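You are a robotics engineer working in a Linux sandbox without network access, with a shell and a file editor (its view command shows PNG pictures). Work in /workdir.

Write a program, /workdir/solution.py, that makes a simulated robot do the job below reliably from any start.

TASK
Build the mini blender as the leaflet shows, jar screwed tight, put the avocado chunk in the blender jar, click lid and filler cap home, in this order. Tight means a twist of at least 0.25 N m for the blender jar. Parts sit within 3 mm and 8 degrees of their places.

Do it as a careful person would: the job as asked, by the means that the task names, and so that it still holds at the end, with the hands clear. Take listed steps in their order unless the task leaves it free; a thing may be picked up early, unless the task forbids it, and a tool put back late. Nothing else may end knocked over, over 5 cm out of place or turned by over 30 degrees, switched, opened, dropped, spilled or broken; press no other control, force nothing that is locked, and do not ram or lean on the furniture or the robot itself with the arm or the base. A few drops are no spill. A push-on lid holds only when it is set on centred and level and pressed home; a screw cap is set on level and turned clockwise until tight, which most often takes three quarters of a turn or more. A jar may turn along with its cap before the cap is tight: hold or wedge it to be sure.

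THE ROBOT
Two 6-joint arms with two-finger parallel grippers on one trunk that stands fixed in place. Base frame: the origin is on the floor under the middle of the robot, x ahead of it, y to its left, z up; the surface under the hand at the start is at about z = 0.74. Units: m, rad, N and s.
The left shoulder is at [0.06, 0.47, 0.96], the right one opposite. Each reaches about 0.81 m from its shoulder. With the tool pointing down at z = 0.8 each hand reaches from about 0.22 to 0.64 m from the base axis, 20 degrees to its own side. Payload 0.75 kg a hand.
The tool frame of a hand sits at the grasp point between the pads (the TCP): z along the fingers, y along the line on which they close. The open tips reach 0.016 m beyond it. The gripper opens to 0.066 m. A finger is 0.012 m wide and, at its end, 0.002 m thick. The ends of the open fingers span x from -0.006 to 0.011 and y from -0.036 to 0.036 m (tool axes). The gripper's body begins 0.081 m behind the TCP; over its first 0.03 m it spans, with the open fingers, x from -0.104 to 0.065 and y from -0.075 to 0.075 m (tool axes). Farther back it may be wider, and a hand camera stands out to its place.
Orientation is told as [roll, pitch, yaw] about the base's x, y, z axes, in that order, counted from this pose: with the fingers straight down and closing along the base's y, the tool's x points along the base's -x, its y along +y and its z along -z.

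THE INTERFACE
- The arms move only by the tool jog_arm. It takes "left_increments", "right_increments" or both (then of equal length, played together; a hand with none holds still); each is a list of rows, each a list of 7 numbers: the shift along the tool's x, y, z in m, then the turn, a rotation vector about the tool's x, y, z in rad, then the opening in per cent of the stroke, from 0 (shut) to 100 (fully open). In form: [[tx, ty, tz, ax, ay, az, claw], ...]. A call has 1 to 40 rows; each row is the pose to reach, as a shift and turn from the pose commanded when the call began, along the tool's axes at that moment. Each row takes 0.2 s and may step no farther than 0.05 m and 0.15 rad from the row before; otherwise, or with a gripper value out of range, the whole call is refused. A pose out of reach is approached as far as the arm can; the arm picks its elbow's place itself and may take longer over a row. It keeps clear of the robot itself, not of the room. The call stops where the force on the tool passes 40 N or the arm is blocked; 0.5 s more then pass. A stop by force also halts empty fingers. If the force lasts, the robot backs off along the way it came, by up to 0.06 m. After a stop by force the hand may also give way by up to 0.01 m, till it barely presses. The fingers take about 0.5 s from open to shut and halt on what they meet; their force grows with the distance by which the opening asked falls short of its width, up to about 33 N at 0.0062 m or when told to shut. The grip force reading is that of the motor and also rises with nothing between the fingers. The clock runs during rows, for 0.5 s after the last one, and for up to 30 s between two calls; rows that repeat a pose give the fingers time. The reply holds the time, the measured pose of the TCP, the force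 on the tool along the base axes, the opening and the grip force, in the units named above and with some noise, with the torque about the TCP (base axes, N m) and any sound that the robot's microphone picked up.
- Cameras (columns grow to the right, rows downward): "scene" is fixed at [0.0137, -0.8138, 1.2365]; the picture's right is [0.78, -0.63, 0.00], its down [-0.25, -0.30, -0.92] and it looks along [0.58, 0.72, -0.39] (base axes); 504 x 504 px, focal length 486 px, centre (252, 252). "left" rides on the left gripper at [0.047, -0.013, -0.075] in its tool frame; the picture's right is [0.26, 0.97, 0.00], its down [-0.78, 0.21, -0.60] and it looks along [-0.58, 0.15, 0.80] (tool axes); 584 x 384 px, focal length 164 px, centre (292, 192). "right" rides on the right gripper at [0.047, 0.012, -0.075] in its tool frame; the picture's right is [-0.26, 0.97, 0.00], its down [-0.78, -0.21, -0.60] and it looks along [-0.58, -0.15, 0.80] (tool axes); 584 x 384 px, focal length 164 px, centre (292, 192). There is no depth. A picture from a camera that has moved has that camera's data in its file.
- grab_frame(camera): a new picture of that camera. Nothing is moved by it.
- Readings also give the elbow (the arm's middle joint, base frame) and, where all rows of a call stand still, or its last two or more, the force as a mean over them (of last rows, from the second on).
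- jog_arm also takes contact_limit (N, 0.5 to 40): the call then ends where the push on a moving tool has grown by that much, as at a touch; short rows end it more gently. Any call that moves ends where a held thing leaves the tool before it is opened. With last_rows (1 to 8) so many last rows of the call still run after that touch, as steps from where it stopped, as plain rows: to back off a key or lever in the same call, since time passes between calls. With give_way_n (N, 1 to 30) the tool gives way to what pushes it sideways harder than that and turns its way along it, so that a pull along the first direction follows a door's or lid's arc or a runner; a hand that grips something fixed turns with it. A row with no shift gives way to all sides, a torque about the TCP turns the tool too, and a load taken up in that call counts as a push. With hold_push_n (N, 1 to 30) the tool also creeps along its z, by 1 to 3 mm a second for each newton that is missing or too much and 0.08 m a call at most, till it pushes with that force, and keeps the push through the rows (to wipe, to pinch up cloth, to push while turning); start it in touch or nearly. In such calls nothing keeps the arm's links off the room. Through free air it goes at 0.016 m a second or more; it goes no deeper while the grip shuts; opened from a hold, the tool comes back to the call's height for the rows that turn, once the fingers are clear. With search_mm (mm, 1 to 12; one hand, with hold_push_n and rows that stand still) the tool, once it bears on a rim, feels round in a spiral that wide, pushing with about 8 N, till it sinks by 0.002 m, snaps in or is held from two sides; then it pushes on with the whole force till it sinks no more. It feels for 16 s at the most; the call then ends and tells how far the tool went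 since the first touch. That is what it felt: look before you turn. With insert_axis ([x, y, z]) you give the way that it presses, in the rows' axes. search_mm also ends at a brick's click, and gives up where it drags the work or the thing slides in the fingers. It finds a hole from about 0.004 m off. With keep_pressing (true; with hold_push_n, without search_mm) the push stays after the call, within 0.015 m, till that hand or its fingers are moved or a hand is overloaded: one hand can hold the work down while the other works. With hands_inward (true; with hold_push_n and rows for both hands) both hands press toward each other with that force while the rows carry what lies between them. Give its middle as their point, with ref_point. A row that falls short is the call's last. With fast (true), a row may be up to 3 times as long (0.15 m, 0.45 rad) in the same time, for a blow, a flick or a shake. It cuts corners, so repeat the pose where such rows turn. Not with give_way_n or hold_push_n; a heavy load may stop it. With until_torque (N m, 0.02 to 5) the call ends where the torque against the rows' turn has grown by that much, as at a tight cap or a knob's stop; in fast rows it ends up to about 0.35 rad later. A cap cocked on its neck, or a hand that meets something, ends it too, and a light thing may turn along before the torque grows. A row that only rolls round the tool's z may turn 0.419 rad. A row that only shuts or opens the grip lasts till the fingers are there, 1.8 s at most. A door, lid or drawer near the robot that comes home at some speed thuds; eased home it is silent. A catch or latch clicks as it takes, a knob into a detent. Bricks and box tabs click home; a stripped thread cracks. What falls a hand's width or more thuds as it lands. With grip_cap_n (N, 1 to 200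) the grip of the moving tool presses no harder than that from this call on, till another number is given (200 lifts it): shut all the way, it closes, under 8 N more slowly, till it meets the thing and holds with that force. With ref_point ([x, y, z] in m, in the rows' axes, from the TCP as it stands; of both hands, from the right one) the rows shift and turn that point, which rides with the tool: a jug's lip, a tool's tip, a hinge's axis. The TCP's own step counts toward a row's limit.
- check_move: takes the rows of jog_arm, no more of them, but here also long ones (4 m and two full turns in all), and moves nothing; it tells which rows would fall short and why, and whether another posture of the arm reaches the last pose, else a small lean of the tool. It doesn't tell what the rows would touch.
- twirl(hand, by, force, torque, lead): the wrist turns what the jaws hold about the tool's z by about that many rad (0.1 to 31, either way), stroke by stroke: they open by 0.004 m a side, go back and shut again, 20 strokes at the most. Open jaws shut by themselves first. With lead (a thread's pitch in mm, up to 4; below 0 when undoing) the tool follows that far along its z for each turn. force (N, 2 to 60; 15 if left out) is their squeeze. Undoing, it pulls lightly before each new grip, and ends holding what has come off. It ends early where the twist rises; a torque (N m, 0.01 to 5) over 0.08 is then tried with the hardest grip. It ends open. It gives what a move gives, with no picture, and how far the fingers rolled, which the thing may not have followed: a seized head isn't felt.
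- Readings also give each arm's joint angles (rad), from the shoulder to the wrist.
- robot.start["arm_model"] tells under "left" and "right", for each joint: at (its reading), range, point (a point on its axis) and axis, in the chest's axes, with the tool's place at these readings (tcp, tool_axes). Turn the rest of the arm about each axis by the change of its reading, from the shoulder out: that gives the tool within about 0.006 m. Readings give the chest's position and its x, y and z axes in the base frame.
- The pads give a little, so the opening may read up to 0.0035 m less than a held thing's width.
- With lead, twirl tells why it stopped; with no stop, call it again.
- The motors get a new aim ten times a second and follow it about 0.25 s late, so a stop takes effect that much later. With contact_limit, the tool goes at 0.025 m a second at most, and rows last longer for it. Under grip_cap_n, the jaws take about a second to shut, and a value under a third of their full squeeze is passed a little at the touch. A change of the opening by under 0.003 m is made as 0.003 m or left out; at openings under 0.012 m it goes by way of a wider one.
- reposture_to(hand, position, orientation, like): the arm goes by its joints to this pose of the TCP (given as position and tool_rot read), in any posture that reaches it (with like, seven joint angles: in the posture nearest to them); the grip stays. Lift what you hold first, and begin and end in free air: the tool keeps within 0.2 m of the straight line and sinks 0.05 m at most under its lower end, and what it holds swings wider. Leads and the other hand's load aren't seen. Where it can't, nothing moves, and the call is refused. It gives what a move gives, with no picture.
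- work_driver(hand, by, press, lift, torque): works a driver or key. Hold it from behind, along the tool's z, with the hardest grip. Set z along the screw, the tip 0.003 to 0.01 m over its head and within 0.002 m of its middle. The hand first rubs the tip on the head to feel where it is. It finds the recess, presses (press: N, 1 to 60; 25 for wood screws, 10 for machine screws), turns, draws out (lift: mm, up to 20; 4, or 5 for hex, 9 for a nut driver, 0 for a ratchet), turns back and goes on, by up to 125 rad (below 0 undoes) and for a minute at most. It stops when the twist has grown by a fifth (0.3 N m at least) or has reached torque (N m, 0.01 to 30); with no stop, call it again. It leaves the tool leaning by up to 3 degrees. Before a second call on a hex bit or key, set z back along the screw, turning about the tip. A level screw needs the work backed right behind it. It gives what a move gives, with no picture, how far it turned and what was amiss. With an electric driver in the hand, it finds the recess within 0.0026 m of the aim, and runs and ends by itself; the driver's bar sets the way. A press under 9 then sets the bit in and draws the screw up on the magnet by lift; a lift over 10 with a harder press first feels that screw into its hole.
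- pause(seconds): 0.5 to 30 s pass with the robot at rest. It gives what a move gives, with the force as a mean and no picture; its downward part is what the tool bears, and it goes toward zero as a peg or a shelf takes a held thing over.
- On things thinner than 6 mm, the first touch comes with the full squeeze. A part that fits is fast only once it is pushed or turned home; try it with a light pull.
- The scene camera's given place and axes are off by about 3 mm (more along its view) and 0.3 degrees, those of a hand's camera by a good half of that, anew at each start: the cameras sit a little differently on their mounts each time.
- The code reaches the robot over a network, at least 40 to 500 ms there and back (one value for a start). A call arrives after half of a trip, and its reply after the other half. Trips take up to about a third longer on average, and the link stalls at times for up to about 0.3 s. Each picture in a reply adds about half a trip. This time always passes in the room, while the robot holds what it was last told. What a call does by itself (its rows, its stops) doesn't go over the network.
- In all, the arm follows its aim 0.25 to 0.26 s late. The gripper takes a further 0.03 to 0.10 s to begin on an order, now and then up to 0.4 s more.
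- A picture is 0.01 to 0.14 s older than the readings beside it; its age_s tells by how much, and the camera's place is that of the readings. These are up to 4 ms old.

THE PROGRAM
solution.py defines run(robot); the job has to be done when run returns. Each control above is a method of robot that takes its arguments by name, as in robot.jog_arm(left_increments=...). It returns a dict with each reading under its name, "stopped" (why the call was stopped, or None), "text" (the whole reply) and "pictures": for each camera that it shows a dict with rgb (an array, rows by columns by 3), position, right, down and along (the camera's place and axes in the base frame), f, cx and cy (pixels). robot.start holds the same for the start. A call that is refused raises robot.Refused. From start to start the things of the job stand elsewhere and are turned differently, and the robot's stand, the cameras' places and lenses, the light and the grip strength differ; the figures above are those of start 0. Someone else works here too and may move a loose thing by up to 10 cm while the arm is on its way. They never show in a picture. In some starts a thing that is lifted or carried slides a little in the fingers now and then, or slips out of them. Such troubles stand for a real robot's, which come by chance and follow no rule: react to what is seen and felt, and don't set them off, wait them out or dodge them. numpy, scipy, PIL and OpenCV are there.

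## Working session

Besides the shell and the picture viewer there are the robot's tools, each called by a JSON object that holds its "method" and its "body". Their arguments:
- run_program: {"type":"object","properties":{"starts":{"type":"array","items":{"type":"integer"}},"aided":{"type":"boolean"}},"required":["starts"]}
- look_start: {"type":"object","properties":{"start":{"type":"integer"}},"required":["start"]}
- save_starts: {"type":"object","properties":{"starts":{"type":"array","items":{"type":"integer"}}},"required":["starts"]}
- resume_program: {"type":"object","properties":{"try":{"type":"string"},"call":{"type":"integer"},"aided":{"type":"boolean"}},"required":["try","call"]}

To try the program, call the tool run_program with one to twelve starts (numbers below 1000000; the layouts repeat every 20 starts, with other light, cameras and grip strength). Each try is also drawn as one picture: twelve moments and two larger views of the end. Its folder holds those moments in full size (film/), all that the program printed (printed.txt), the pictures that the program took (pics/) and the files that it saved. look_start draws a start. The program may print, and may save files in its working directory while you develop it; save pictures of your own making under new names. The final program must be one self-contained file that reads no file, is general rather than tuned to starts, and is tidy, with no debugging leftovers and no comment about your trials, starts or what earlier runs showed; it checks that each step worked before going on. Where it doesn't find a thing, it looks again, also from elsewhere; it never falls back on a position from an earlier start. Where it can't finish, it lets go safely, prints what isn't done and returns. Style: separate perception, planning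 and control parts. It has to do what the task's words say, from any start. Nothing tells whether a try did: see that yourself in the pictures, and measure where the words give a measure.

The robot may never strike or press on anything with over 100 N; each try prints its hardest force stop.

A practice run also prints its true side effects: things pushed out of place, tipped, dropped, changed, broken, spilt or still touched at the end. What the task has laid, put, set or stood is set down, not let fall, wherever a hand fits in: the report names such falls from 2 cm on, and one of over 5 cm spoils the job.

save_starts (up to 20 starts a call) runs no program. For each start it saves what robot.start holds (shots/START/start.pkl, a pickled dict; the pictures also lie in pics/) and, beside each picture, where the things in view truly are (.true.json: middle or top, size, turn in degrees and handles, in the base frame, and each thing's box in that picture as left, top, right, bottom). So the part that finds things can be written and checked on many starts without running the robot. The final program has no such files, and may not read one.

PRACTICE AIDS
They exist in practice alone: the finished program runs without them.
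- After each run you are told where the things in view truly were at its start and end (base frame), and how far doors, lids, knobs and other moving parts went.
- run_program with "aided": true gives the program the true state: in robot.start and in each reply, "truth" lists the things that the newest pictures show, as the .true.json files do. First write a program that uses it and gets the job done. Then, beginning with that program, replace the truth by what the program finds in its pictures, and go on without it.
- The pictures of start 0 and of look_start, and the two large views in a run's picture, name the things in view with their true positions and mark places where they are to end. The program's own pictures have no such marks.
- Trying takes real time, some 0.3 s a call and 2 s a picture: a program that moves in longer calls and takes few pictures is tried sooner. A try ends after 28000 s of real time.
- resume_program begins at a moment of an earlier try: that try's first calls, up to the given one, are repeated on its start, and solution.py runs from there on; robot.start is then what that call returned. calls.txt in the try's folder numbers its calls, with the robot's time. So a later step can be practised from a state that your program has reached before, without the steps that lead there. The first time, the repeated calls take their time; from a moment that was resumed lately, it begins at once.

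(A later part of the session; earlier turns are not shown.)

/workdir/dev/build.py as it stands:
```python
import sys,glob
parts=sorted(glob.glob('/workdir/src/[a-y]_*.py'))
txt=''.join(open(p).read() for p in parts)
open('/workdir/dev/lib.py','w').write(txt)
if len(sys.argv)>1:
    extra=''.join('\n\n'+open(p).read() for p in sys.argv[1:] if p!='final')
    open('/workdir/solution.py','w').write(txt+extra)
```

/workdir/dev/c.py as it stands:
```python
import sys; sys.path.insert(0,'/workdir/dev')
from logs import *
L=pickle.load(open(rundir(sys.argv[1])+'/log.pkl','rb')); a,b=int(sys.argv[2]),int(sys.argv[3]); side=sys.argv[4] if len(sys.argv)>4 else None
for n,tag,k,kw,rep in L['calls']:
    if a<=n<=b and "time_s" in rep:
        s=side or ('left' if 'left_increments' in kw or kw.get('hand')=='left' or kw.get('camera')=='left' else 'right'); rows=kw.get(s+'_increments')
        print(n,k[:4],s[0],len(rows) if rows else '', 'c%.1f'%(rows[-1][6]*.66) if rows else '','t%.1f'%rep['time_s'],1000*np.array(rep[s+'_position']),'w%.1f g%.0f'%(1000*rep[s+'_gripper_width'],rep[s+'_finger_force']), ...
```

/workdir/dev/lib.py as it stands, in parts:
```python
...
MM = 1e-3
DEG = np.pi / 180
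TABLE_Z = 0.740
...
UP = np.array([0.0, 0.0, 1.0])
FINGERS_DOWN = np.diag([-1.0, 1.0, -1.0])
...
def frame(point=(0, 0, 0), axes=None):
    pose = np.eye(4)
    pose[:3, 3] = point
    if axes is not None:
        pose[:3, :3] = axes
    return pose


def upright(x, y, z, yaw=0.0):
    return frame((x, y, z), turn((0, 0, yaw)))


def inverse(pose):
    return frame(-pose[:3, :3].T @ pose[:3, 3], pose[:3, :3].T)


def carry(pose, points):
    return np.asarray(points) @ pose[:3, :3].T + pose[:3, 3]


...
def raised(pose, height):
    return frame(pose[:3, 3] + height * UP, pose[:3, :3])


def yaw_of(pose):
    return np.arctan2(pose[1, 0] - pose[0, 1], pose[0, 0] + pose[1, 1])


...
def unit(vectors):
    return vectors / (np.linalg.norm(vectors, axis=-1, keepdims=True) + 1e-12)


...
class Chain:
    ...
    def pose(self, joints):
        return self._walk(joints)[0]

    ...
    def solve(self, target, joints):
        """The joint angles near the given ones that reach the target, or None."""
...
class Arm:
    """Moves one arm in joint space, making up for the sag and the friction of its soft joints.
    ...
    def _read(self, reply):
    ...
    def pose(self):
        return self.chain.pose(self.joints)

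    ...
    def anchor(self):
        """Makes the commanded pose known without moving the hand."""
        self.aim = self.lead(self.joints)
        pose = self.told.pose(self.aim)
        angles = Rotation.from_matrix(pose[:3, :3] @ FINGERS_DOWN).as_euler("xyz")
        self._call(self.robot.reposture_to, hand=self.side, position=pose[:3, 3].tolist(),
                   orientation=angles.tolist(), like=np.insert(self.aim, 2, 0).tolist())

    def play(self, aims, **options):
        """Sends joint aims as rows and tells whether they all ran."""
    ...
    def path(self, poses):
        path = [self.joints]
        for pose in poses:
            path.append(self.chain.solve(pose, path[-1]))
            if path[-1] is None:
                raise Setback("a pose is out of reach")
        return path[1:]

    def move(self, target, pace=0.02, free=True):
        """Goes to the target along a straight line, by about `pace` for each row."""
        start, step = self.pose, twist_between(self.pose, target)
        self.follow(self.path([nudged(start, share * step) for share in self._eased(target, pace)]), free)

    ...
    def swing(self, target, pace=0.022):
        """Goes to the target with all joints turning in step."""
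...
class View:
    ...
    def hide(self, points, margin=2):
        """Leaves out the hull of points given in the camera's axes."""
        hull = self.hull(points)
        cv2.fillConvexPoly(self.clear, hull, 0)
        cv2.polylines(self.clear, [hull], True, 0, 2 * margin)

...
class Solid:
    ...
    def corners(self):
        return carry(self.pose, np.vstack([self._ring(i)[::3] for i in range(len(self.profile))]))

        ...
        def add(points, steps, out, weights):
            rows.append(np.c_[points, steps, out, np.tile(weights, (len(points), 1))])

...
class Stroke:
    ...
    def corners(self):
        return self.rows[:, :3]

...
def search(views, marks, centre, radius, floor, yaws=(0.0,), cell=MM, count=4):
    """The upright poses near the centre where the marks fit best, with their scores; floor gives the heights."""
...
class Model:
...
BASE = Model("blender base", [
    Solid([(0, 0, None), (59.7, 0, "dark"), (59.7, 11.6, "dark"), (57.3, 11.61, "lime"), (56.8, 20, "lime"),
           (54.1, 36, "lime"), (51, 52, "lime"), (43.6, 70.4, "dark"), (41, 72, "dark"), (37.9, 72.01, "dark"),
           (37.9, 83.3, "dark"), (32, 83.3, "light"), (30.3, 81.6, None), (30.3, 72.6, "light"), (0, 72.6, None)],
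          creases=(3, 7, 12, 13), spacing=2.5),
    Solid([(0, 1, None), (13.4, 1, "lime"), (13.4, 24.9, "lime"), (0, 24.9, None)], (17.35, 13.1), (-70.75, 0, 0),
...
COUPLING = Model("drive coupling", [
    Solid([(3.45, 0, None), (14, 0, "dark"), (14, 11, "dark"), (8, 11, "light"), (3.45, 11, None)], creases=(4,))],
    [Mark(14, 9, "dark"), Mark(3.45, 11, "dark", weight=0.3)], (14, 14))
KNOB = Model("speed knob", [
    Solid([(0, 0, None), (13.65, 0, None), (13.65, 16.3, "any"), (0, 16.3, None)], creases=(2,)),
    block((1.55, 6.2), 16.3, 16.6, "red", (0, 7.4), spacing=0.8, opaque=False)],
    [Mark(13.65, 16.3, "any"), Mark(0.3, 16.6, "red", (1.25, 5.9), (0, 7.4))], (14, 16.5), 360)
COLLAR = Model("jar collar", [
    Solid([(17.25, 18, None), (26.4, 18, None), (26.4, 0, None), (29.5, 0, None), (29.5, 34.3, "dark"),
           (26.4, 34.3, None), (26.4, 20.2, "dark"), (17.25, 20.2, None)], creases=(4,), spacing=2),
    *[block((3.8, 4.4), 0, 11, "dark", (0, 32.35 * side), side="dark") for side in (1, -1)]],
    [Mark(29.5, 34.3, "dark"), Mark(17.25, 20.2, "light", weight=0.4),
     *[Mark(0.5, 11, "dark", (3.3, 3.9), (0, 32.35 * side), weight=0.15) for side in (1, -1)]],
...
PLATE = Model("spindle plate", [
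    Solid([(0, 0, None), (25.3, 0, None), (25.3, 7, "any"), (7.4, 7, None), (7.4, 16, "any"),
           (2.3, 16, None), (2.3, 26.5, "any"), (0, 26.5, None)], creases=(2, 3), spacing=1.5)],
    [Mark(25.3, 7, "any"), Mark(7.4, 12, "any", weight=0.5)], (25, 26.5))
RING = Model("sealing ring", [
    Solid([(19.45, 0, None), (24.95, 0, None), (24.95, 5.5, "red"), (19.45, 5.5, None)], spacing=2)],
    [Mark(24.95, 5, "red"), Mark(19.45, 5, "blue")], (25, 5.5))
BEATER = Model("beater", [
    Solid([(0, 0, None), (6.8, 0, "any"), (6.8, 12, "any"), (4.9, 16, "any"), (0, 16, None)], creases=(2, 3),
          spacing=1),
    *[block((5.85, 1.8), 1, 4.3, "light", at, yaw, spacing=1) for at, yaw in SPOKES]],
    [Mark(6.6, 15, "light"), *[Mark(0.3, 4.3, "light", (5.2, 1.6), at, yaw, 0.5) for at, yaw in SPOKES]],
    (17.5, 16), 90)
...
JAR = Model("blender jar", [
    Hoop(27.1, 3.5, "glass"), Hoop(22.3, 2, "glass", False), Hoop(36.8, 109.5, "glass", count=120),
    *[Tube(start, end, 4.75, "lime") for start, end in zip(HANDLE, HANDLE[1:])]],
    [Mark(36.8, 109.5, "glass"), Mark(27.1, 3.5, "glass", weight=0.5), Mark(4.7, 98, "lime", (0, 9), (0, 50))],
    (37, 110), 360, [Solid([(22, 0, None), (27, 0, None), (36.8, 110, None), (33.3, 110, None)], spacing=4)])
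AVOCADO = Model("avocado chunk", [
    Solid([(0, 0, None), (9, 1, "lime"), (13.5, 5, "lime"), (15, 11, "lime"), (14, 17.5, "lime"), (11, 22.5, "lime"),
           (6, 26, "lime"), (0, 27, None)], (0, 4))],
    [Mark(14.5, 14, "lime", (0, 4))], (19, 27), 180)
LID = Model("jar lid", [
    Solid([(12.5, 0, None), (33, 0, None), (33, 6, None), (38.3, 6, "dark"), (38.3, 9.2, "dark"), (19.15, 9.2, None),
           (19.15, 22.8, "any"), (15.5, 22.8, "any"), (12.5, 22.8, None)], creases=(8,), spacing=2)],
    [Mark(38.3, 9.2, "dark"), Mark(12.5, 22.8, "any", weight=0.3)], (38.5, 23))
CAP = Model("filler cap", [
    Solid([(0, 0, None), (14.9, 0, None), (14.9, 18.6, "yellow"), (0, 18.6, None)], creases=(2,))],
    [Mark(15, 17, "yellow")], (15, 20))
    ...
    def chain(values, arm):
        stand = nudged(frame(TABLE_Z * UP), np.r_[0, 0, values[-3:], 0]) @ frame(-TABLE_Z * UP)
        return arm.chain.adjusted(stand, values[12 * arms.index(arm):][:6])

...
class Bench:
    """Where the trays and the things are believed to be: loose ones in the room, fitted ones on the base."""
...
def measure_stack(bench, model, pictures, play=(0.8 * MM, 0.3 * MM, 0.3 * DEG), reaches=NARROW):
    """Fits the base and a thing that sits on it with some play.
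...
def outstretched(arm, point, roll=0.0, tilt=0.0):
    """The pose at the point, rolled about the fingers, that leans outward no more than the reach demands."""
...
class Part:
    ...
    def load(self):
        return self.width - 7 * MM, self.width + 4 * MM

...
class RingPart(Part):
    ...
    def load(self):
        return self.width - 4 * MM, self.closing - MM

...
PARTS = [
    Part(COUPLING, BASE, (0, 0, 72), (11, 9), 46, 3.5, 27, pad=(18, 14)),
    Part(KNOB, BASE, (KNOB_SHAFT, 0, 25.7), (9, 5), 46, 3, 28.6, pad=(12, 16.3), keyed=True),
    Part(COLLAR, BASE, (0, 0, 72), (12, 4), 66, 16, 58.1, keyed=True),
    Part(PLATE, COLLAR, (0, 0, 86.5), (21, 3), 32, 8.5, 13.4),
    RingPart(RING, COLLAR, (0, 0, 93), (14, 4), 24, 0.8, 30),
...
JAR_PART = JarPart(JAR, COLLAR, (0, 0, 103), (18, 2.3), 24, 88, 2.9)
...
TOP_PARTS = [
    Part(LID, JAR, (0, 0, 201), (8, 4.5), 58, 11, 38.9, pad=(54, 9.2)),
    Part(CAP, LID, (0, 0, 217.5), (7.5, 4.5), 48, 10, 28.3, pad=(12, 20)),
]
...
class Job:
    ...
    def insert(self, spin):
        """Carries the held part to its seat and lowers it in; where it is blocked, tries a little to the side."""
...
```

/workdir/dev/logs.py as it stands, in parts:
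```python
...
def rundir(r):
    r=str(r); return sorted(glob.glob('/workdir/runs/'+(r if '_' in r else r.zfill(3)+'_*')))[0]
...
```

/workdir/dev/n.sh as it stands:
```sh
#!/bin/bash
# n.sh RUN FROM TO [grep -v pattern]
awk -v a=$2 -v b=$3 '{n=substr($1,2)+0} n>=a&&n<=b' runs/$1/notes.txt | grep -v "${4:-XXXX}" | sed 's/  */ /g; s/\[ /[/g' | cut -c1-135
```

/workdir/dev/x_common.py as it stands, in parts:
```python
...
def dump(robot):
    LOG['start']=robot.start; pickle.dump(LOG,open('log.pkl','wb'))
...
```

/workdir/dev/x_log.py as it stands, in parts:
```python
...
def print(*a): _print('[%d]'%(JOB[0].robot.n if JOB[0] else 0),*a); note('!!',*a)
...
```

View /tmp/a.png

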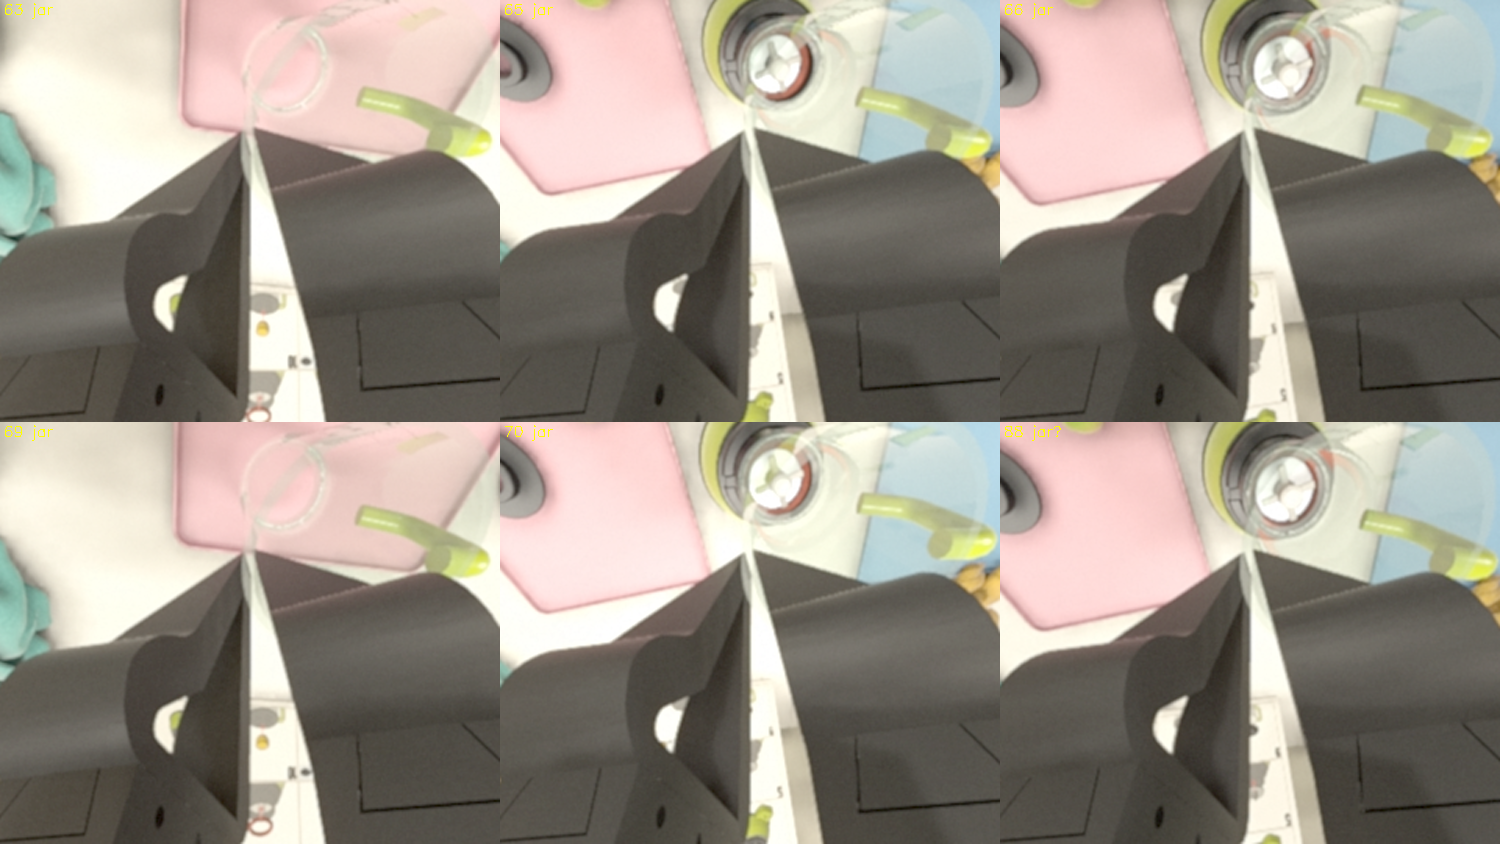

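```bash
cd /workdir && cat > dev/x8.py <<'EOF'
import pickle
def glide(self,target,point,gain,band,log):
    way=0
    for _ in range(12):
        error=carry(target,point)-carry(self.pose,point)
        outward=unit((self.pose[:3,3]-self.chain.shoulder)*(1,1,0)); across=np.cross(UP,outward)
        log.append((error@outward,error@across,error[2]))
        if error[2]>-0.7*MM: break
        step=min(3.5*MM,max(-error[2],1.5*MM)); aside=error@across
        new=np.sign(aside) if abs(aside)>0.4*MM else 0
        shift=np.clip(gain*error@outward,-0.3*step,0.3*step)*outward+(abs(new)*gain*aside+(new-way)*band)*across-step*UP; way=new
        self.play([self.told.solve(frame(shift)@self.told.pose(self.aim),self.aim)]*2)
def run(robot):
    out=[]
    for side,P,tilt,pt in (('left',(0.367,-0.039,0.90),9,(0,0,0.02)),('right',(0.368,-0.03,0.96),5,(0,0.03,0.1)),('right',(0.368,0.06,0.96),24,(0.04,0.03,0.09))):
        a=Arm(robot,side); a.anchor(); a._read(robot.pause(seconds=0.5)); a.anchor()
        T=outstretched(a,np.array(P)+0.03*UP,0,tilt*DEG); a.swing(T); T=raised(T,-0.03); pt=np.array(pt)
        for gain,band in ((0.7,0.7e-3),(0.4,0.7e-3),(0.7,0.0),(0.7,0.7e-3),(0.4,0.7e-3),(0.7,0.0)):
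            a.move(raised(T,0.03)); a.move(raised(T,0.018),8*MM); log=[]; glide(a,T,pt,gain,band,log); out.append((side,gain,band,log))
        a.swing(frame(a.chain.shoulder+(0.27,0,0.02),FINGERS_DOWN))
    pickle.dump(out,open('out.pkl','wb'))
EOF
sed -i 's/a=Arm(robot,side); a.anchor(); a._read/a=Arm(robot,side); a._read/' dev/x8.py; python3 dev/build.py dev/x8.py
```

```text
(no output)
```

{"method": "run_program", "body": {"starts": [2], "aided": true}}

```text
start 2: the program ran to its end; ended at 225 s after 154 calls; force stops 0; side effects: none; picture: runs/031_start2/film.png
truly, at the start (base frame, m): jar collar middle [0.4, 0.097, 0.762], turned -30.0 degrees; spindle plate middle [0.495, 0.202, 0.758], turned -70.0 degrees; sealing ring middle [0.487, 0.095, 0.748], turned -90.0 degrees; drive coupling middle [0.32, 0.087, 0.751], turned -90.0 degrees; speed knob middle [0.357, 0.296, 0.748], turned 0.0 degrees; blunt beater middle [0.378, 0.223, 0.753], turned -179.0 degrees; blender jar middle [0.457, -0.323, 0.799], turned -96.0 degrees; avocado chunk middle [0.332, -0.224, 0.757], turned 109.0 degrees; blender jar top [0.455, -0.338, 0.759], turned 84.0 degrees; jar lid middle [0.36, -0.334, 0.755], turned -96.0 degrees; filler cap middle [0.28, -0.336, 0.754], turned -96.0 degrees; mini blender base middle [0.445, -0.078, 0.782], turned -90.0 degrees; blue drying tray middle [0.405, 0.147, 0.747], turned -90.0 degrees; pink drying tray middle [0.385, -0.286, 0.746], turned -96.0 degrees
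truly, at the end (base frame, m): jar collar middle [0.4, 0.097, 0.762], turned -30.0 degrees; spindle plate middle [0.495, 0.202, 0.758], turned -70.0 degrees; sealing ring middle [0.487, 0.095, 0.748], turned -90.0 degrees; drive coupling middle [0.32, 0.087, 0.751], turned -90.0 degrees; speed knob middle [0.357, 0.296, 0.748], turned 0.0 degrees; blunt beater middle [0.378, 0.223, 0.753], turned -179.0 degrees; blender jar middle [0.457, -0.323, 0.799], turned -96.0 degrees; avocado chunk middle [0.332, -0.224, 0.757], turned 109.0 degrees; blender jar top [0.455, -0.338, 0.759], turned 84.0 degrees; jar lid middle [0.36, -0.334, 0.755], turned -96.0 degrees; filler cap middle [0.28, -0.336, 0.754], turned -96.0 degrees; pink drying tray middle [0.385, -0.286, 0.746], turned -96.0 degrees; hair towel middle [0.602, -0.561, 0.761], its own corners [[0.678, -0.485, 0.743], [0.61, -0.542, 0.743], [0.463, -0.507, 0.778], [0.566, -0.684, 0.746]], 28% lying open; blue drying tray middle [0.405, 0.147, 0.747], turned -90.0 degrees; brush cushion middle [0.483, -0.797, 0.746], turned -5.0 degrees
```

```bash
cd /workdir && python3 - <<'EOF' | sed 's/  */ /g; s/\[ /[/g; s/\. / /g; s/\.\]/]/g'
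import pickle,numpy as np
np.set_printoptions(precision=1,suppress=True,linewidth=300)
for s,g,b,l in pickle.load(open('runs/031_start2/out.pkl','rb')):
    l=1000*np.array(l); print(s[0],g,b*1000,'rad',l[:,0],'tan',l[:,1],'z',l[:,2].round())
EOF
```

```text
l 0.7 0.7 rad [-0.4 0.5 0.7 0.2 -0 0.8] tan [-0.4 -0.4 -0.4 -0.4 -0.1 -0.2] z [-17 -11 -7 -5 -2 2]
l 0.4 0.7 rad [0.4 0.7 0.2 -0.4 0.3 0.3 0.3 1.1] tan [0.6 0.5 -0.4 -0.3 -0.4 -0.4 -0.3 -0.4] z [-19 -16 -14 -13 -9 -4 -2 1]
l 0.7 0.0 rad [1 0.2 -0.4 0.1 0.9] tan [-1.2 -0.8 0.1 0.9 0.7] z [-15 -13 -10 -4 0]
l 0.7 0.7 rad [1 -0.3 -0.1 0.7 0.4 0.5] tan [0.3 -0.4 -0.4 -0.4 -0.4 -0.4] z [-16 -15 -11 -4 -3 1]
l 0.4 0.7 rad [-0.7 0.4 0.2 0.1 0.6 0.4 1.4] tan [0.3 0.5 0.4 0.3 0.3 0.3 0.2] z [-21 -14 -11 -9 -4 -2 1]
l 0.7 0.0 rad [0.3 0.6 0.3 -0.1 -0.4 1.1 0.4 -0.6 0.2] tan [-0.1 -0.2 -0.2 -0.3 -0.1 -0.1 -0 -0.1 -0 ] z [-19 -16 -13 -12 -10 -2 -2 -3 1]
r 0.7 0.7 rad [0.9 -0.8 0.2 1.1 0.9] tan [0.8 0.7 0.2 -0 -0 ] z [-16 -14 -8 -3 -1]
r 0.4 0.7 rad [-0.5 0.3 0.6 0.9 0.1 0.5 -0.6 0.4] tan [0.7 0 -0.1 -0.5 -0.5 -0.5 -0.5 -0.5] z [-20 -17 -12 -9 -7 -4 -2 1]
r 0.7 0.0 rad [1 0.3 0.4 -1 0.7 -0.8 0.5] tan [-0.8 -0.9 -0.8 -0.8 0.7 0.6 0.6] z [-18 -16 -13 -12 -6 -5 -0]
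r 0.7 0.7 rad [0.7 0.3 0.2 0.7 -0.6 0.1 0.6] tan [0.6 0.2 0.1 0.2 0.4 0.1 0.2] z [-17 -15 -11 -7 -6 -1 1]
r 0.4 0.7 rad [0.3 0.3 0.6 0.6 -0.5 0.8 0.1 -0.3 -1.1 0.2] tan [0.9 0.9 0.8 0.8 0.9 0 0 -0.1 -0.1 -0 ] z [-19 -16 -12 -10 -8 -3 -2 -1 -1 2]
r 0.7 0.0 rad [0.8 -0 -0.1 0.6 1.1 -0.9 0.1] tan [0.3 0.2 0.2 -0 0.2 0.2 -0.1] z [-18 -17 -13 -9 -4 -5 -0]
r 0.7 0.7 rad [-0.3 0.8 -0.6 1.2 0.2 -0.3 0.8] tan [-0.1 -0.1 -0 0 0.2 0.2 0.3] z [-21 -16 -15 -8 -7 -4 -0]
r 0.4 0.7 rad [0.9 0.2 0.3 0.8 0.3 0.4] tan [-0.5 0.5 0.3 0.5 0.5 0.4] z [-13 -13 -9 -3 -1 -1]
r 0.7 0.0 rad [0.9 0.3 -0.2 -0.2 0.9 0.7] tan [1 1 0.4 -0 0.1 -0.7] z [-17 -13 -11 -7 -1 -0]
r 0.7 0.7 rad [0.1 0.7 -0.2 0.2 0.8 -1.6 -0 0.7] tan [0 0.2 1 1.1 1 0.9 0.1 0.4] z [-20 -16 -14 -10 -6 -7 -2 0]
r 0.4 0.7 rad [0.1 0.5 0.3 -0.1 0.3 0.4] tan [-0.8 0.6 0.8 0.9 0.9 0.9] z [-16 -13 -9 -7 -1 -0]
r 0.7 0.0 rad [1.1 0.5 -1.1 -0.3 -0.5 0.9] tan [0.8 0.7 0.7 0.7 0.8 0.4] z [-16 -14 -10 -5 -2 2]
```

```bash
cd /workdir && python3 dev/c.py 024_start0 170 175; grep -h "^\[17[0-9]\]\|^\[18[0-5]\]" runs/024_start0/notes.txt | cut -c1-150| head -12; echo; python3 dev/c.py 027_start6 198 203; dev/n.sh 027_start6 202 215; python3 dev/c.py 027_start6 358 364;  dev/n.sh 027_start6 363 375; grep -c "slide #" runs/02[78]*/notes.txt
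```

```text
170 jog_ l 3 c0.0 t325.8 [452.5 147.3 775.2] w57.4 g33 [ 0. -0.  2.] 
172 jog_ l 6 c0.0 t328.1 [452.3 147.2 805.3] w57.4 g33 [ 1. -0. -3.] 
173 jog_ l 6 c0.0 t330.0 [452.4 147.2 878.2] w57.4 g33 [ 1. -1. -3.] 
174 jog_ l 14 c0.0 t332.9 [400.6  32.2 879.1] w0.0 g23 [ 2. -3.  2.] stopped in row 9 (left hand): the held thing left the tool; the comman
175 repo l   t333.8 [399.9  32.8 879.9] w0.0 g23 [-2.  3. -0.] 
[171] held #33 0.75 [-0.  -0.1 -0.2] [ 0.2 -0.4  0.4] w57.4 
[174] stopped: stopped in row 9 (left hand): the held thing left the tool; the commanded pose is now the measured one
[175] !! Fit the jar collar: it slipped out of the fingers.
[178] plan left tilt 0 roll -80 room 2 [180.]
[181] see #34 jar collar 0.09 [ 1.6 -1.  -0.1] err [-55.    5.6  -0.1] -42 tilt 0/180
[181] FIND jar collar

198 jog_ l 2 c32.0 t360.9 [497.4 403.4 771.2] w32.0 g0 [-2. -1.  1.] 
199 jog_ l 3 c0.0 t362.4 [497.5 403.3 771. ] w13.6 g33 [-2.  0.  1.] 
201 jog_ l 6 c0.0 t364.7 [496.5 403.2 800.4] w13.6 g33 [ 1.  0. -4.] 
202 jog_ l 7 c0.0 t366.4 [495.5 402.2 879.2] w0.0 g26 [ 0.  0. -3.] stopped in row 5 (left hand): the held thing left the tool; the comman
203 repo l   t367.3 [495.5 402.2 879.3] w0.0 g26 [-1.  0. -1.] 
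[202] stopped: stopped in row 5 (left hand): the held thing left the tool; the commanded pose is now the measured one
[203] !! Fit the spindle plate: it slipped out of the fingers.
[206] plan left tilt 0 roll 0 room 47 [345.]
[210] see #39 spindle plate 0.95 [-0.8 -2.7 -0.4] err [0.1 0.4 -0.4] tilt 0/0
358 jog_ l 2 c0.0 t582.6 [363.5 108.9 880.8] w12.4 g33 [-2.  2. -0.] 
359 jog_ l 4 c0.0 t584.1 [363.8 108.5 878.2] w12.4 g33 [1. 1. 1.] 
360 jog_ l 4 c0.0 t585.7 [364.2 108.1 877.1] w12.4 g33 [-0.  0. 12.] 
361 jog_ l 3 c0.0 t587.0 [364.2 108.2 877.1] w12.4 g33 [ 1. -1. 11.] 
362 jog_ l 3 c0.0 t588.3 [363.6 108.8 897.3] w12.4 g33 [-0. -0. -2.] 
363 jog_ l 21 c0.0 t592.8 [290.1 493.8 896.3] w0.0 g26 [ 3. -0.  1.] stopped in row 19 (left hand): the held thing left the tool; the comma
364 repo l   t593.7 [289.6 493.9 896.4] w0.0 g26 [-1. -1. -1.] 
[363] stopped: stopped in row 19 (left hand): the held thing left the tool; the commanded pose is now the measured one
[363] heard: thud, thud
[364] !! Setting down the beater: it slipped out of the fingers.
[367] plan left tilt 0 roll 0 room 259 [240.]
[371] see #59 beater 0.00 [0.1 0. 0. ] err [-68.5 8. -6. ] 39 tilt 0/115
[371] FIND beater
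runs/027_start1/notes.txt:0
runs/027_start2/notes.txt:0
runs/027_start4/notes.txt:0
runs/027_start6/notes.txt:0
runs/027_start7/notes.txt:0
runs/027_start9/notes.txt:0
runs/028_start10/notes.txt:1
runs/028_start18/notes.txt:0
runs/028_start2/notes.txt:0
runs/028_start4/notes.txt:1
runs/028_start7/notes.txt:6
runs/028_start9/notes.txt:10
```

```bash
cd /workdir && cat > /tmp/s.py <<'EOF'
import sys; sys.path.insert(0,'/workdir/dev')
from logs import *
import re
MODELS={m.name:m for m in (BASE,COUPLING,KNOB,COLLAR,PLATE,RING,BEATER,JAR,AVOCADO,LID,CAP)}; PP={p.model.name:p for p in PARTS+[JAR_PART]+TOP_PARTS}
rows={}
for run in ('028_start2','028_start4','028_start7','028_start9','028_start10','028_start18'):
    L,pics=load(run); last=None; seen=set()
    for l in open(rundir(run)+'/notes.txt'):
        if '===== Fit the' in l: part=l.split('Fit the ')[1].split(' t=')[0]
        if ' stack #' in l: last=int(re.search(r'#(\d+)',l)[1])
        if ' entered ' in l and part not in seen:
            seen.add(part); h=float(re.search(r'\[([^\]]*)\] err',l[6:])[1].split()[2]); e=L['pics'][last]; p=pics[last]
            b=Bench(e['bench']['trays']); b.fitted={MODELS[k]:v for k,v in e['bench']['fitted'].items()}; B=e['bench']['loose'][BASE.name]; b.loose[BASE]=upright(*B[:2,3],TABLE_Z,yaw_of(B))
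            for solid in MODELS[part].opaque: p.hide(carry(inverse(p.arm.mount)@e['hold'][1],solid.corners()))
            for _ in range(4): b.loose[BASE]=measure_stack(b,PP[part].host,[p])[0]
            rows.setdefault(part,[]).append('%.1f/%.1f'%(h,h-1000*(b.loose[BASE][2,3]-TABLE_Z)))
for k,v in rows.items(): print(k,*v)
EOF
python3 /tmp/s.py; grep -h "lower\|snap" runs/028_start{9,10}/notes.txt | cut -c1-40 | tr '\n' ';' | sed 's/  */ /g'
```

```text
drive coupling -0.2/-1.1 0.1/-0.8 1.2/-1.0 0.6/-0.9 2.4/3.0 -0.6/-1.1
speed knob -0.6/-2.0 -0.2/-1.4 2.5/1.1 1.4/-0.2 -0.6/0.5 2.3/1.2
jar collar -0.5/-1.1 -0.7/-1.6 1.7/-0.4 0.7/-0.8 -1.4/-0.6
spindle plate 0.1/-0.9 0.3/-0.5 2.6/0.4 1.3/-0.4 13.3/13.9
sealing ring 0.5/-0.4 1.3/-0.9 -0.7/-2.0 -1.4/-0.5
beater -0.9/-1.8 5.2/3.3 0.8/-0.5 -2.1/-1.5
blender jar 2.1/2.2 4.0/2.1 5.4/6.2 5.0/4.5
jar lid -0.1/0.1 -0.3/-0.2
filler cap -1.2/-1.1 1.2/0.7
[93] heard: snap;[106] lower [-0.3 1.4 0.6] F10 w18.1;[143] heard: snap;[152] lower [-0.6 0. 1.2] F11 w11.8;[295] heard: snap;[310] lower [ 0.7 -0.9 0.2] F12 w5.0;[492] lower [1.1 0.3 5.7] F14 w51.0;[530] lower [ 1.1 -0.4 1.8] F14 w50.8;[609] heard: snap;[620] lower [0.2 1.5 2.6] F12 w53.9;[652] heard: snap;[664] lower [-0.4 -0.2 0.9] F7 w12.5;[147] lower [-0.1 0. 2.9] F12 w17.8;[149] heard: snap;[182] heard: snap;[193] lower [ 0.3 -0.1 0.2] F12 w11.9;[340] heard: snap;[349] lower [ 0. -0.2 -0.9] F10 w5.5;[424] lower [ 1.1 -0.3 5.5] F12 w50.8;[456] lower [ 1.2 -0.4 2.7] F13 w51.5;[542] heard: snap;[555] lower [1. 1. 1.3] F10 w53.9;[605] heard: snap;[616] lower [ 1.1 -1. 0.6] F11 w12.3;
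```

```bash
cd /workdir && ls src dev && wc -l src/* && cat src/a_geometry.py src/b_control.py
```

```text
dev:
build.py
c.py
cal010.pkl
cal010b.pkl
calls.py
ed.py
explib.py
fitkp.py
gfit.py
globfit.py
ikfit.py
j.py
kin.py
lib.py
logs.py
mont.py
n.sh
plan_check.py
trayfit.py
viz.py
x1.py
x2.py
x3.py
x4.py
x5.py
x6.py
x7.py
x8.py
x_aid.py
x_common.py
x_log.py
x_mech.py

src:
a_geometry.py
b_control.py
c_vision.py
d_models.py
e_scene.py
f_plan.py
g_job.py
  184 src/a_geometry.py
  219 src/b_control.py
  494 src/c_vision.py
  106 src/d_models.py
  173 src/e_scene.py
  288 src/f_plan.py
  476 src/g_job.py
 1940 total
"""Builds the mini blender, puts the avocado in and closes it.

The file has four parts: geometry, control (arms), perception (hand cameras) and planning (the job).
Lengths are in m and angles in rad unless a name or a comment says otherwise.
"""
import copy

import cv2
import numpy as np
from scipy.spatial import cKDTree
from scipy.spatial.transform import Rotation

MM = 1e-3
DEG = np.pi / 180
TABLE_Z = 0.740
TRAY_Z = 0.7445
UP = np.array([0.0, 0.0, 1.0])
FINGERS_DOWN = np.diag([-1.0, 1.0, -1.0])
LONGEST_STRETCH = 0.596


class Setback(Exception):
    """A step did not work out."""


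# ======================================================================================
# Geometry
# ======================================================================================

def turn(vector):
    return cv2.Rodrigues(np.asarray(vector, float))[0]


def turn_vector(matrix):
    return Rotation.from_matrix(matrix[:3, :3]).as_rotvec()


def frame(point=(0, 0, 0), axes=None):
    pose = np.eye(4)
    pose[:3, 3] = point
    if axes is not None:
        pose[:3, :3] = axes
    return pose


def upright(x, y, z, yaw=0.0):
    return frame((x, y, z), turn((0, 0, yaw)))


def inverse(pose):
    return frame(-pose[:3, :3].T @ pose[:3, 3], pose[:3, :3].T)


def carry(pose, points):
    return np.asarray(points) @ pose[:3, :3].T + pose[:3, 3]


def nudged(pose, twist):
    """The pose shifted and turned about its own origin, along the outer axes."""
    return frame(pose[:3, 3] + twist[:3], turn(twist[3:]) @ pose[:3, :3])


def swung(point, vector):
    """The motion that turns about a point."""
    return frame(point, turn(vector)) @ frame(-point)


def twist_between(start, end):
    return np.r_[end[:3, 3] - start[:3, 3], turn_vector(end[:3, :3] @ start[:3, :3].T)]


def raised(pose, height):
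    return frame(pose[:3, 3] + height * UP, pose[:3, :3])


def yaw_of(pose):
    return np.arctan2(pose[1, 0] - pose[0, 1], pose[0, 0] + pose[1, 1])


def lean_of(pose):
    return np.arccos(np.clip(pose[2, 2], -1, 1))


def wrap(angle, period=2 * np.pi):
    return (angle + period / 2) % period - period / 2


def unit(vectors):
    return vectors / (np.linalg.norm(vectors, axis=-1, keepdims=True) + 1e-12)


def tool_axes(heading, tilt):
    """Fingers that lean toward the heading and close along a level line across it."""
    return turn((0, 0, heading)) @ turn((0, -tilt, 0)) @ FINGERS_DOWN


class Chain:
    """Kinematics of one arm."""

    JOINTS = [0, 1, 3, 4, 5, 6]

    def __init__(self, model, chest):
        self.home = np.array(model["at"])[self.JOINTS]
        self.limits = np.array(model["range"])[self.JOINTS]
        self.points = np.array(model["point"])[self.JOINTS] + chest
        self.axes = unit(np.array(model["axis"])[self.JOINTS])
        axes = Rotation.from_matrix(np.array(model["tool_axes"]).T).as_matrix()
        self.tool = frame(np.array(model["tcp"]) + chest, axes)

    @property
    def shoulder(self):
        return self.points[1]

    def adjusted(self, stand, offsets):
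        """The chain on a displaced stand, with offsets added to its joint readings."""
        chain = copy.copy(self)
        chain.home, chain.tool = self.home - offsets, stand @ self.tool
        chain.points, chain.axes = carry(stand, self.points), self.axes @ stand[:3, :3].T
        return chain

    def _walk(self, joints):
        pose, axes, points = np.eye(4), [], []
        for axis, point, angle in zip(self.axes, self.points, joints - self.home):
            axes.append(pose[:3, :3] @ axis)
            points.append(carry(pose, point))
            step = turn(axis * angle)
            pose = pose @ frame(point - step @ point, step)
        return pose @ self.tool, np.array(axes), np.array(points)

    def pose(self, joints):
        return self._walk(joints)[0]

    def jacobian(self, joints):
        pose, axes, points = self._walk(joints)
        return np.vstack([np.cross(axes, pose[:3, 3] - points).T, axes.T])

    def solve(self, target, joints):
        """The joint angles near the given ones that reach the target, or None."""
        joints = np.array(joints, float)
        for _ in range(40):
            error = twist_between(self.pose(joints), target)
            if np.abs(error).max() < 1e-6:
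                return joints
            slope = self.jacobian(joints)
            step = np.linalg.solve(slope.T @ slope + 1e-7 * np.eye(6), slope.T @ error)
            joints += step * min(1.0, 0.3 / np.abs(step).max())
        return None

    def blend(self, joints, pose, spreads=(0.6e-3, 0.25 * MM, 0.8e-3)):
        """A compromise of joint angles and a tool pose, given the spreads of angle, place and turn."""
        weights = 1 / np.repeat(spreads[1:], 3)
        slope = self.jacobian(joints) * weights[:, None]
        error = twist_between(self.pose(joints), pose) * weights
        return joints + np.linalg.solve(slope.T @ slope + np.eye(6) / spreads[0] ** 2, slope.T @ error)

    def weight_torques(self, joints):
        """Roughly what the arm's weight asks of the shoulder and the elbow (N m), zero for the other joints."""
        pose, axes, points = self._walk(joints)
        centres = np.array([(points[1] + points[2]) / 2, (points[2] + points[4]) / 2, carry(pose, (0, 0, -0.11))])
        weights = np.outer([8.0, 9.0, 9.0], -UP)
        torques = np.zeros(6)
        for k in (1, 2):
            torques[k] = axes[k] @ np.cross(centres[k - 1:] - points[k], weights[k - 1:]).sum(0)
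        return torques

    def stretch(self, target):
        """How far the wrist is from the shoulder with the tool at the target."""
        length = np.linalg.norm(self.tool[:3, 3] - self.points[4])
        return np.linalg.norm(carry(target, (0, 0, -length)) - self.shoulder)

    def posture(self, target):
        """Elbow-up joint angles for the target, clear of the limits and of a straight wrist, or None."""
        if self.stretch(target) > LONGEST_STRETCH:
            return None
        seed = self.home.copy()
        now, wanted = self.tool[:3, 3] - self.shoulder, target[:3, 3] - self.shoulder
        seed[0] += self.axes[0, 2] * wrap(np.arctan2(wanted[1], wanted[0]) - np.arctan2(now[1], now[0]))
        seed[5] = wrap(seed[5] + self.axes[5, 2] * yaw_of(target @ inverse(self.pose(seed))))
        joints = self.solve(target, seed)
        if joints is None:
            return None
        joints[5] = wrap(joints[5])
        free = np.all((joints > self.limits[:, 0] + 0.1) & (joints < self.limits[:, 1] - 0.1))
        return joints if free and joints[4] > 0.3 else None


# ======================================================================================
# Control
# ======================================================================================

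STROKE = 0.066
JOINT_STIFFNESS = np.array([45.0, 280.0, 260.0, 15.0, 80.0, 10.0])  # N m per rad
SAG = 2.45e-3  # rad per N m of the arm's weight
FRICTION = 1.85e-3  # rad per N m of the arm's weight
PLAIN_FRICTION = np.array([2.0, 0.0, 0.0, 1.5, 2.5, 2.5]) * 1e-3  # rad


class Arm:
    """Moves one arm in joint space, making up for the sag and the friction of its soft joints.

    `told` is the chain by which the robot reads and takes poses, `chain` the calibrated one. A joint stays put
    while its aim lies within a dead band below its angle, so it is aimed at that end of the band in whose
    direction it has to go, and at the middle when it has to stay.
    """

    def __init__(self, robot, side):
        self.robot, self.side = robot, side
        start = robot.start
        self.told = self.chain = Chain(start["arm_model"][side], np.array(start["chest position"]))
        self._read(start)
        self.told_mount = self.mount = inverse(self.pose) @ camera_pose(start["pictures"][side])
        self.trim = np.zeros(6)
        self.claw = 100.0
        self.aim = None
        self.load = None  # the range of the opening while the hand holds something
        self.clicks = 0

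    def _read(self, reply):
        axes = Rotation.from_euler("xyz", reply[self.side + "_tool_rot"]).as_matrix() @ FINGERS_DOWN
        angles = np.array(reply[self.side + "_joint angles"])[Chain.JOINTS]
        self.joints = self.told.blend(angles, frame(reply[self.side + "_position"], axes))
        self.width = reply[self.side + "_gripper_width"]
        self.squeeze = reply[self.side + "_finger_force"]
        self.force = np.array(reply.get(self.side + "_mean force", reply[self.side + "_wrist_force"]))
        self.torque = np.array(reply[self.side + "_torque"])
        self.reply = reply

    def _call(self, control, **arguments):
        try:
            self._read(control(**arguments))
        except self.robot.Refused as refusal:
            raise Setback(f"the robot refused a move ({refusal})") from refusal
        self.clicks += any("heard" in line and ("snap" in line or "click" in line)
                           for line in self.reply["text"].splitlines())

    @property
    def pose(self):
        return self.chain.pose(self.joints)

    def look(self):
        return Picture(self.robot.grab_frame(camera=self.side)["pictures"][self.side], self)

    def lead(self, joints, ways=0):
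        """The aims for the joints to arrive at these angles going their ways (1, -1, or 0 to stay)."""
        torques = self.told.weight_torques(joints)
        return joints - SAG * torques + self.trim + ways * (PLAIN_FRICTION + FRICTION * np.abs(torques))

    def anchor(self):
        """Makes the commanded pose known without moving the hand."""
        self.aim = self.lead(self.joints)
        pose = self.told.pose(self.aim)
        angles = Rotation.from_matrix(pose[:3, :3] @ FINGERS_DOWN).as_euler("xyz")
        self._call(self.robot.reposture_to, hand=self.side, position=pose[:3, 3].tolist(),
                   orientation=angles.tolist(), like=np.insert(self.aim, 2, 0).tolist())

    def play(self, aims, **options):
        """Sends joint aims as rows and tells whether they all ran."""
        rows, last = [], self.aim
        for aim in aims:
            step = twist_between(self.told.pose(last), self.told.pose(aim))
            parts = int(max(np.linalg.norm(step[:3]) / 0.045, np.linalg.norm(step[3:]) / 0.135)) + 1
            rows += [last + (aim - last) * (k + 1) / parts for k in range(parts)]
            last = aim
        for first in range(0, len(rows), 40):
            chunk, back = rows[first:first + 40], inverse(self.told.pose(self.aim))
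            steps = [back @ self.told.pose(aim) for aim in chunk]
            increments = [[*map(float, step[:3, 3]), *map(float, turn_vector(step)), float(self.claw)]
                          for step in steps]
            self._call(self.robot.jog_arm, **{self.side + "_increments": increments}, **options)
            self.aim, stopped = chunk[-1], self.reply["stopped"] or "out of reach" in self.reply["text"]
            if stopped:
                self.anchor()
            if self.load and not self.load[0] < self.width < self.load[1]:
                self.load = None
                raise Setback("it slipped out of the fingers")
            if stopped:
                return False
        return True

    def follow(self, path, free=True):
        """Leads the joint readings along a path; in free air, what they miss its end by trims later aims."""
        aims = []
        for last, joints in zip([self.joints, *path], path):
            step = joints - last
            ways = np.sign(step) * (np.abs(step) > 0.02 * np.abs(step).max())
            aims.append(self.lead(joints, ways))
        done = self.play(aims + aims[-1:])
        if free:
            if not done:
                raise Setback("the arm was stopped on its way")
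            self.trim += 0.2 * (ways != 0) * np.clip(path[-1] - self.joints, -4e-3, 4e-3)

    def settle(self, target, tolerance=0.7 * MM, tries=6):
        """Nudges the hand until it is read within the tolerance of the target."""
        for _ in range(tries):
            error = twist_between(self.pose, target)
            if np.linalg.norm(error[:3]) < tolerance and np.linalg.norm(error[3:]) < 0.8 * DEG:
                return True
            goal = self.chain.blend(self.joints, target, (max(8e-3, 4 * np.linalg.norm(error)), 0.3 * MM, 6e-3))
            ways = np.sign(goal - self.joints) * (np.abs(goal - self.joints) > 0.7e-3)
            self.play([self.lead(goal, ways)] * 2)
            self.trim += 0.25 * (ways != 0) * np.clip(goal - self.joints, -4e-3, 4e-3)
        return False

    def _eased(self, target, pace, least=0):
        step = twist_between(self.pose, target)
        count = int(max(np.linalg.norm(step[:3]) / pace, np.linalg.norm(step[3:]) / (4 * pace), least)) + 2
        return (1 - np.cos(np.pi * np.arange(1, count + 1) / count)) / 2

    def path(self, poses):
        path = [self.joints]
        for pose in poses:
            path.append(self.chain.solve(pose, path[-1]))
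            if path[-1] is None:
                raise Setback("a pose is out of reach")
        return path[1:]

    def move(self, target, pace=0.02, free=True):
        """Goes to the target along a straight line, by about `pace` for each row."""
        start, step = self.pose, twist_between(self.pose, target)
        self.follow(self.path([nudged(start, share * step) for share in self._eased(target, pace)]), free)

    def haul(self, target, stride=0.015):
        """Goes to the target against friction, leaning into it by as much as the joints trail."""
        start, step = self.pose, twist_between(self.pose, target)
        count = int(np.linalg.norm(step[:3]) / stride) + 1
        strain = np.zeros(6)
        for joints in self.path([nudged(start, min((k + 1) / count, 1) * step) for k in range(count + 2)]):
            last, aim = self.aim, self.lead(joints) + strain
            if not self.play([last + (aim - last) * share for share in (0.33, 0.67, 1)]):
                return
            strain = np.clip(strain + 0.6 * (joints - self.joints), -6 / JOINT_STIFFNESS, 6 / JOINT_STIFFNESS)

    def swing(self, target, pace=0.022):
        """Goes to the target with all joints turning in step."""
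        goal = self.chain.posture(target)
        if goal is None:
            raise Setback("a pose is out of reach")
        step = goal - self.joints
        shares = self._eased(target, pace, np.abs(step).max() / (4 * pace))
        self.follow([self.joints + share * step for share in shares])

    def aloft(self, pose, height):
        """The pose raised to at least that height, and drawn toward the shoulder as far as the reach demands."""
        pose = raised(pose, max(0.0, height - pose[2, 3]))
        inward = unit((self.chain.shoulder - pose[:3, 3]) * (1, 1, 0))
        for _ in range(60):
            if self.chain.stretch(pose) < LONGEST_STRETCH - 2 * MM:
                break
            pose[:3, 3] += 3 * MM * inward
        return pose

    def travel(self, target, height):
        """Goes up to the height, across, and down to the target."""
        if self.pose[2, 3] < height - 5 * MM:
            self.move(self.aloft(self.pose, height))
        above = self.aloft(target, height)
        self.swing(above)
        if not np.allclose(above, target):
            self.move(target)

    def rest(self):
        """Lets every joint stand free in the middle of its dead band."""
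        self.play([self.lead(self.joints)] * 2)

    def set_fingers(self, width, squeeze=200):
        self.claw = float(np.clip(100 * width / STROKE, 0, 100))
        self.play([self.aim] * (6 if squeeze < 200 else 3), grip_cap_n=squeeze)

    def bear(self, joints, force, twist=(0, 0, 0)):
        """The aims that make the hand, held up at these readings, exert a force and a twist."""
        torques = self.chain.jacobian(joints).T @ np.r_[force, twist]
        ways = np.sign(torques) * (np.abs(torques) > 0.3) * np.array([0, 1, 1, 0, 0, 0])
        return self.lead(joints, ways) + torques / JOINT_STIFFNESS

    def press(self, force):
        """Pushes straight down, free to slide sideways."""
        self.play([self.bear(self.joints, -force * UP)] * 3)

    def lower(self, target):
        """Goes down to the target in short steps until something bears the hand; tells how far above it that is."""
        gap = self.pose[2, 3] - target[2, 3]
        while gap > -2 * MM:
            gap -= 4 * MM
            self.move(raised(target, gap), 3 * MM, free=False)
            if self.force[2] > 6:
                break
        for _ in range(4):
            height = self.pose[2, 3]
            self.press(5)
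            if height - self.pose[2, 3] < 0.5 * MM:
                break
        return self.pose[2, 3] - target[2, 3]

    @property
    def clockwise(self):
        """The sign with which the last joint turns the hand clockwise, seen from above."""
        return -np.sign(self.chain.jacobian(self.joints)[5, 5])

    @property
    def twist(self):
        """The clockwise twist that the hand exerts, by the torque reading and by how far the wrist trails."""
        return (self.torque[2] + JOINT_STIFFNESS[5] * self.clockwise * (self.aim[5] - self.joints[5]) - 0.1) / 2
```

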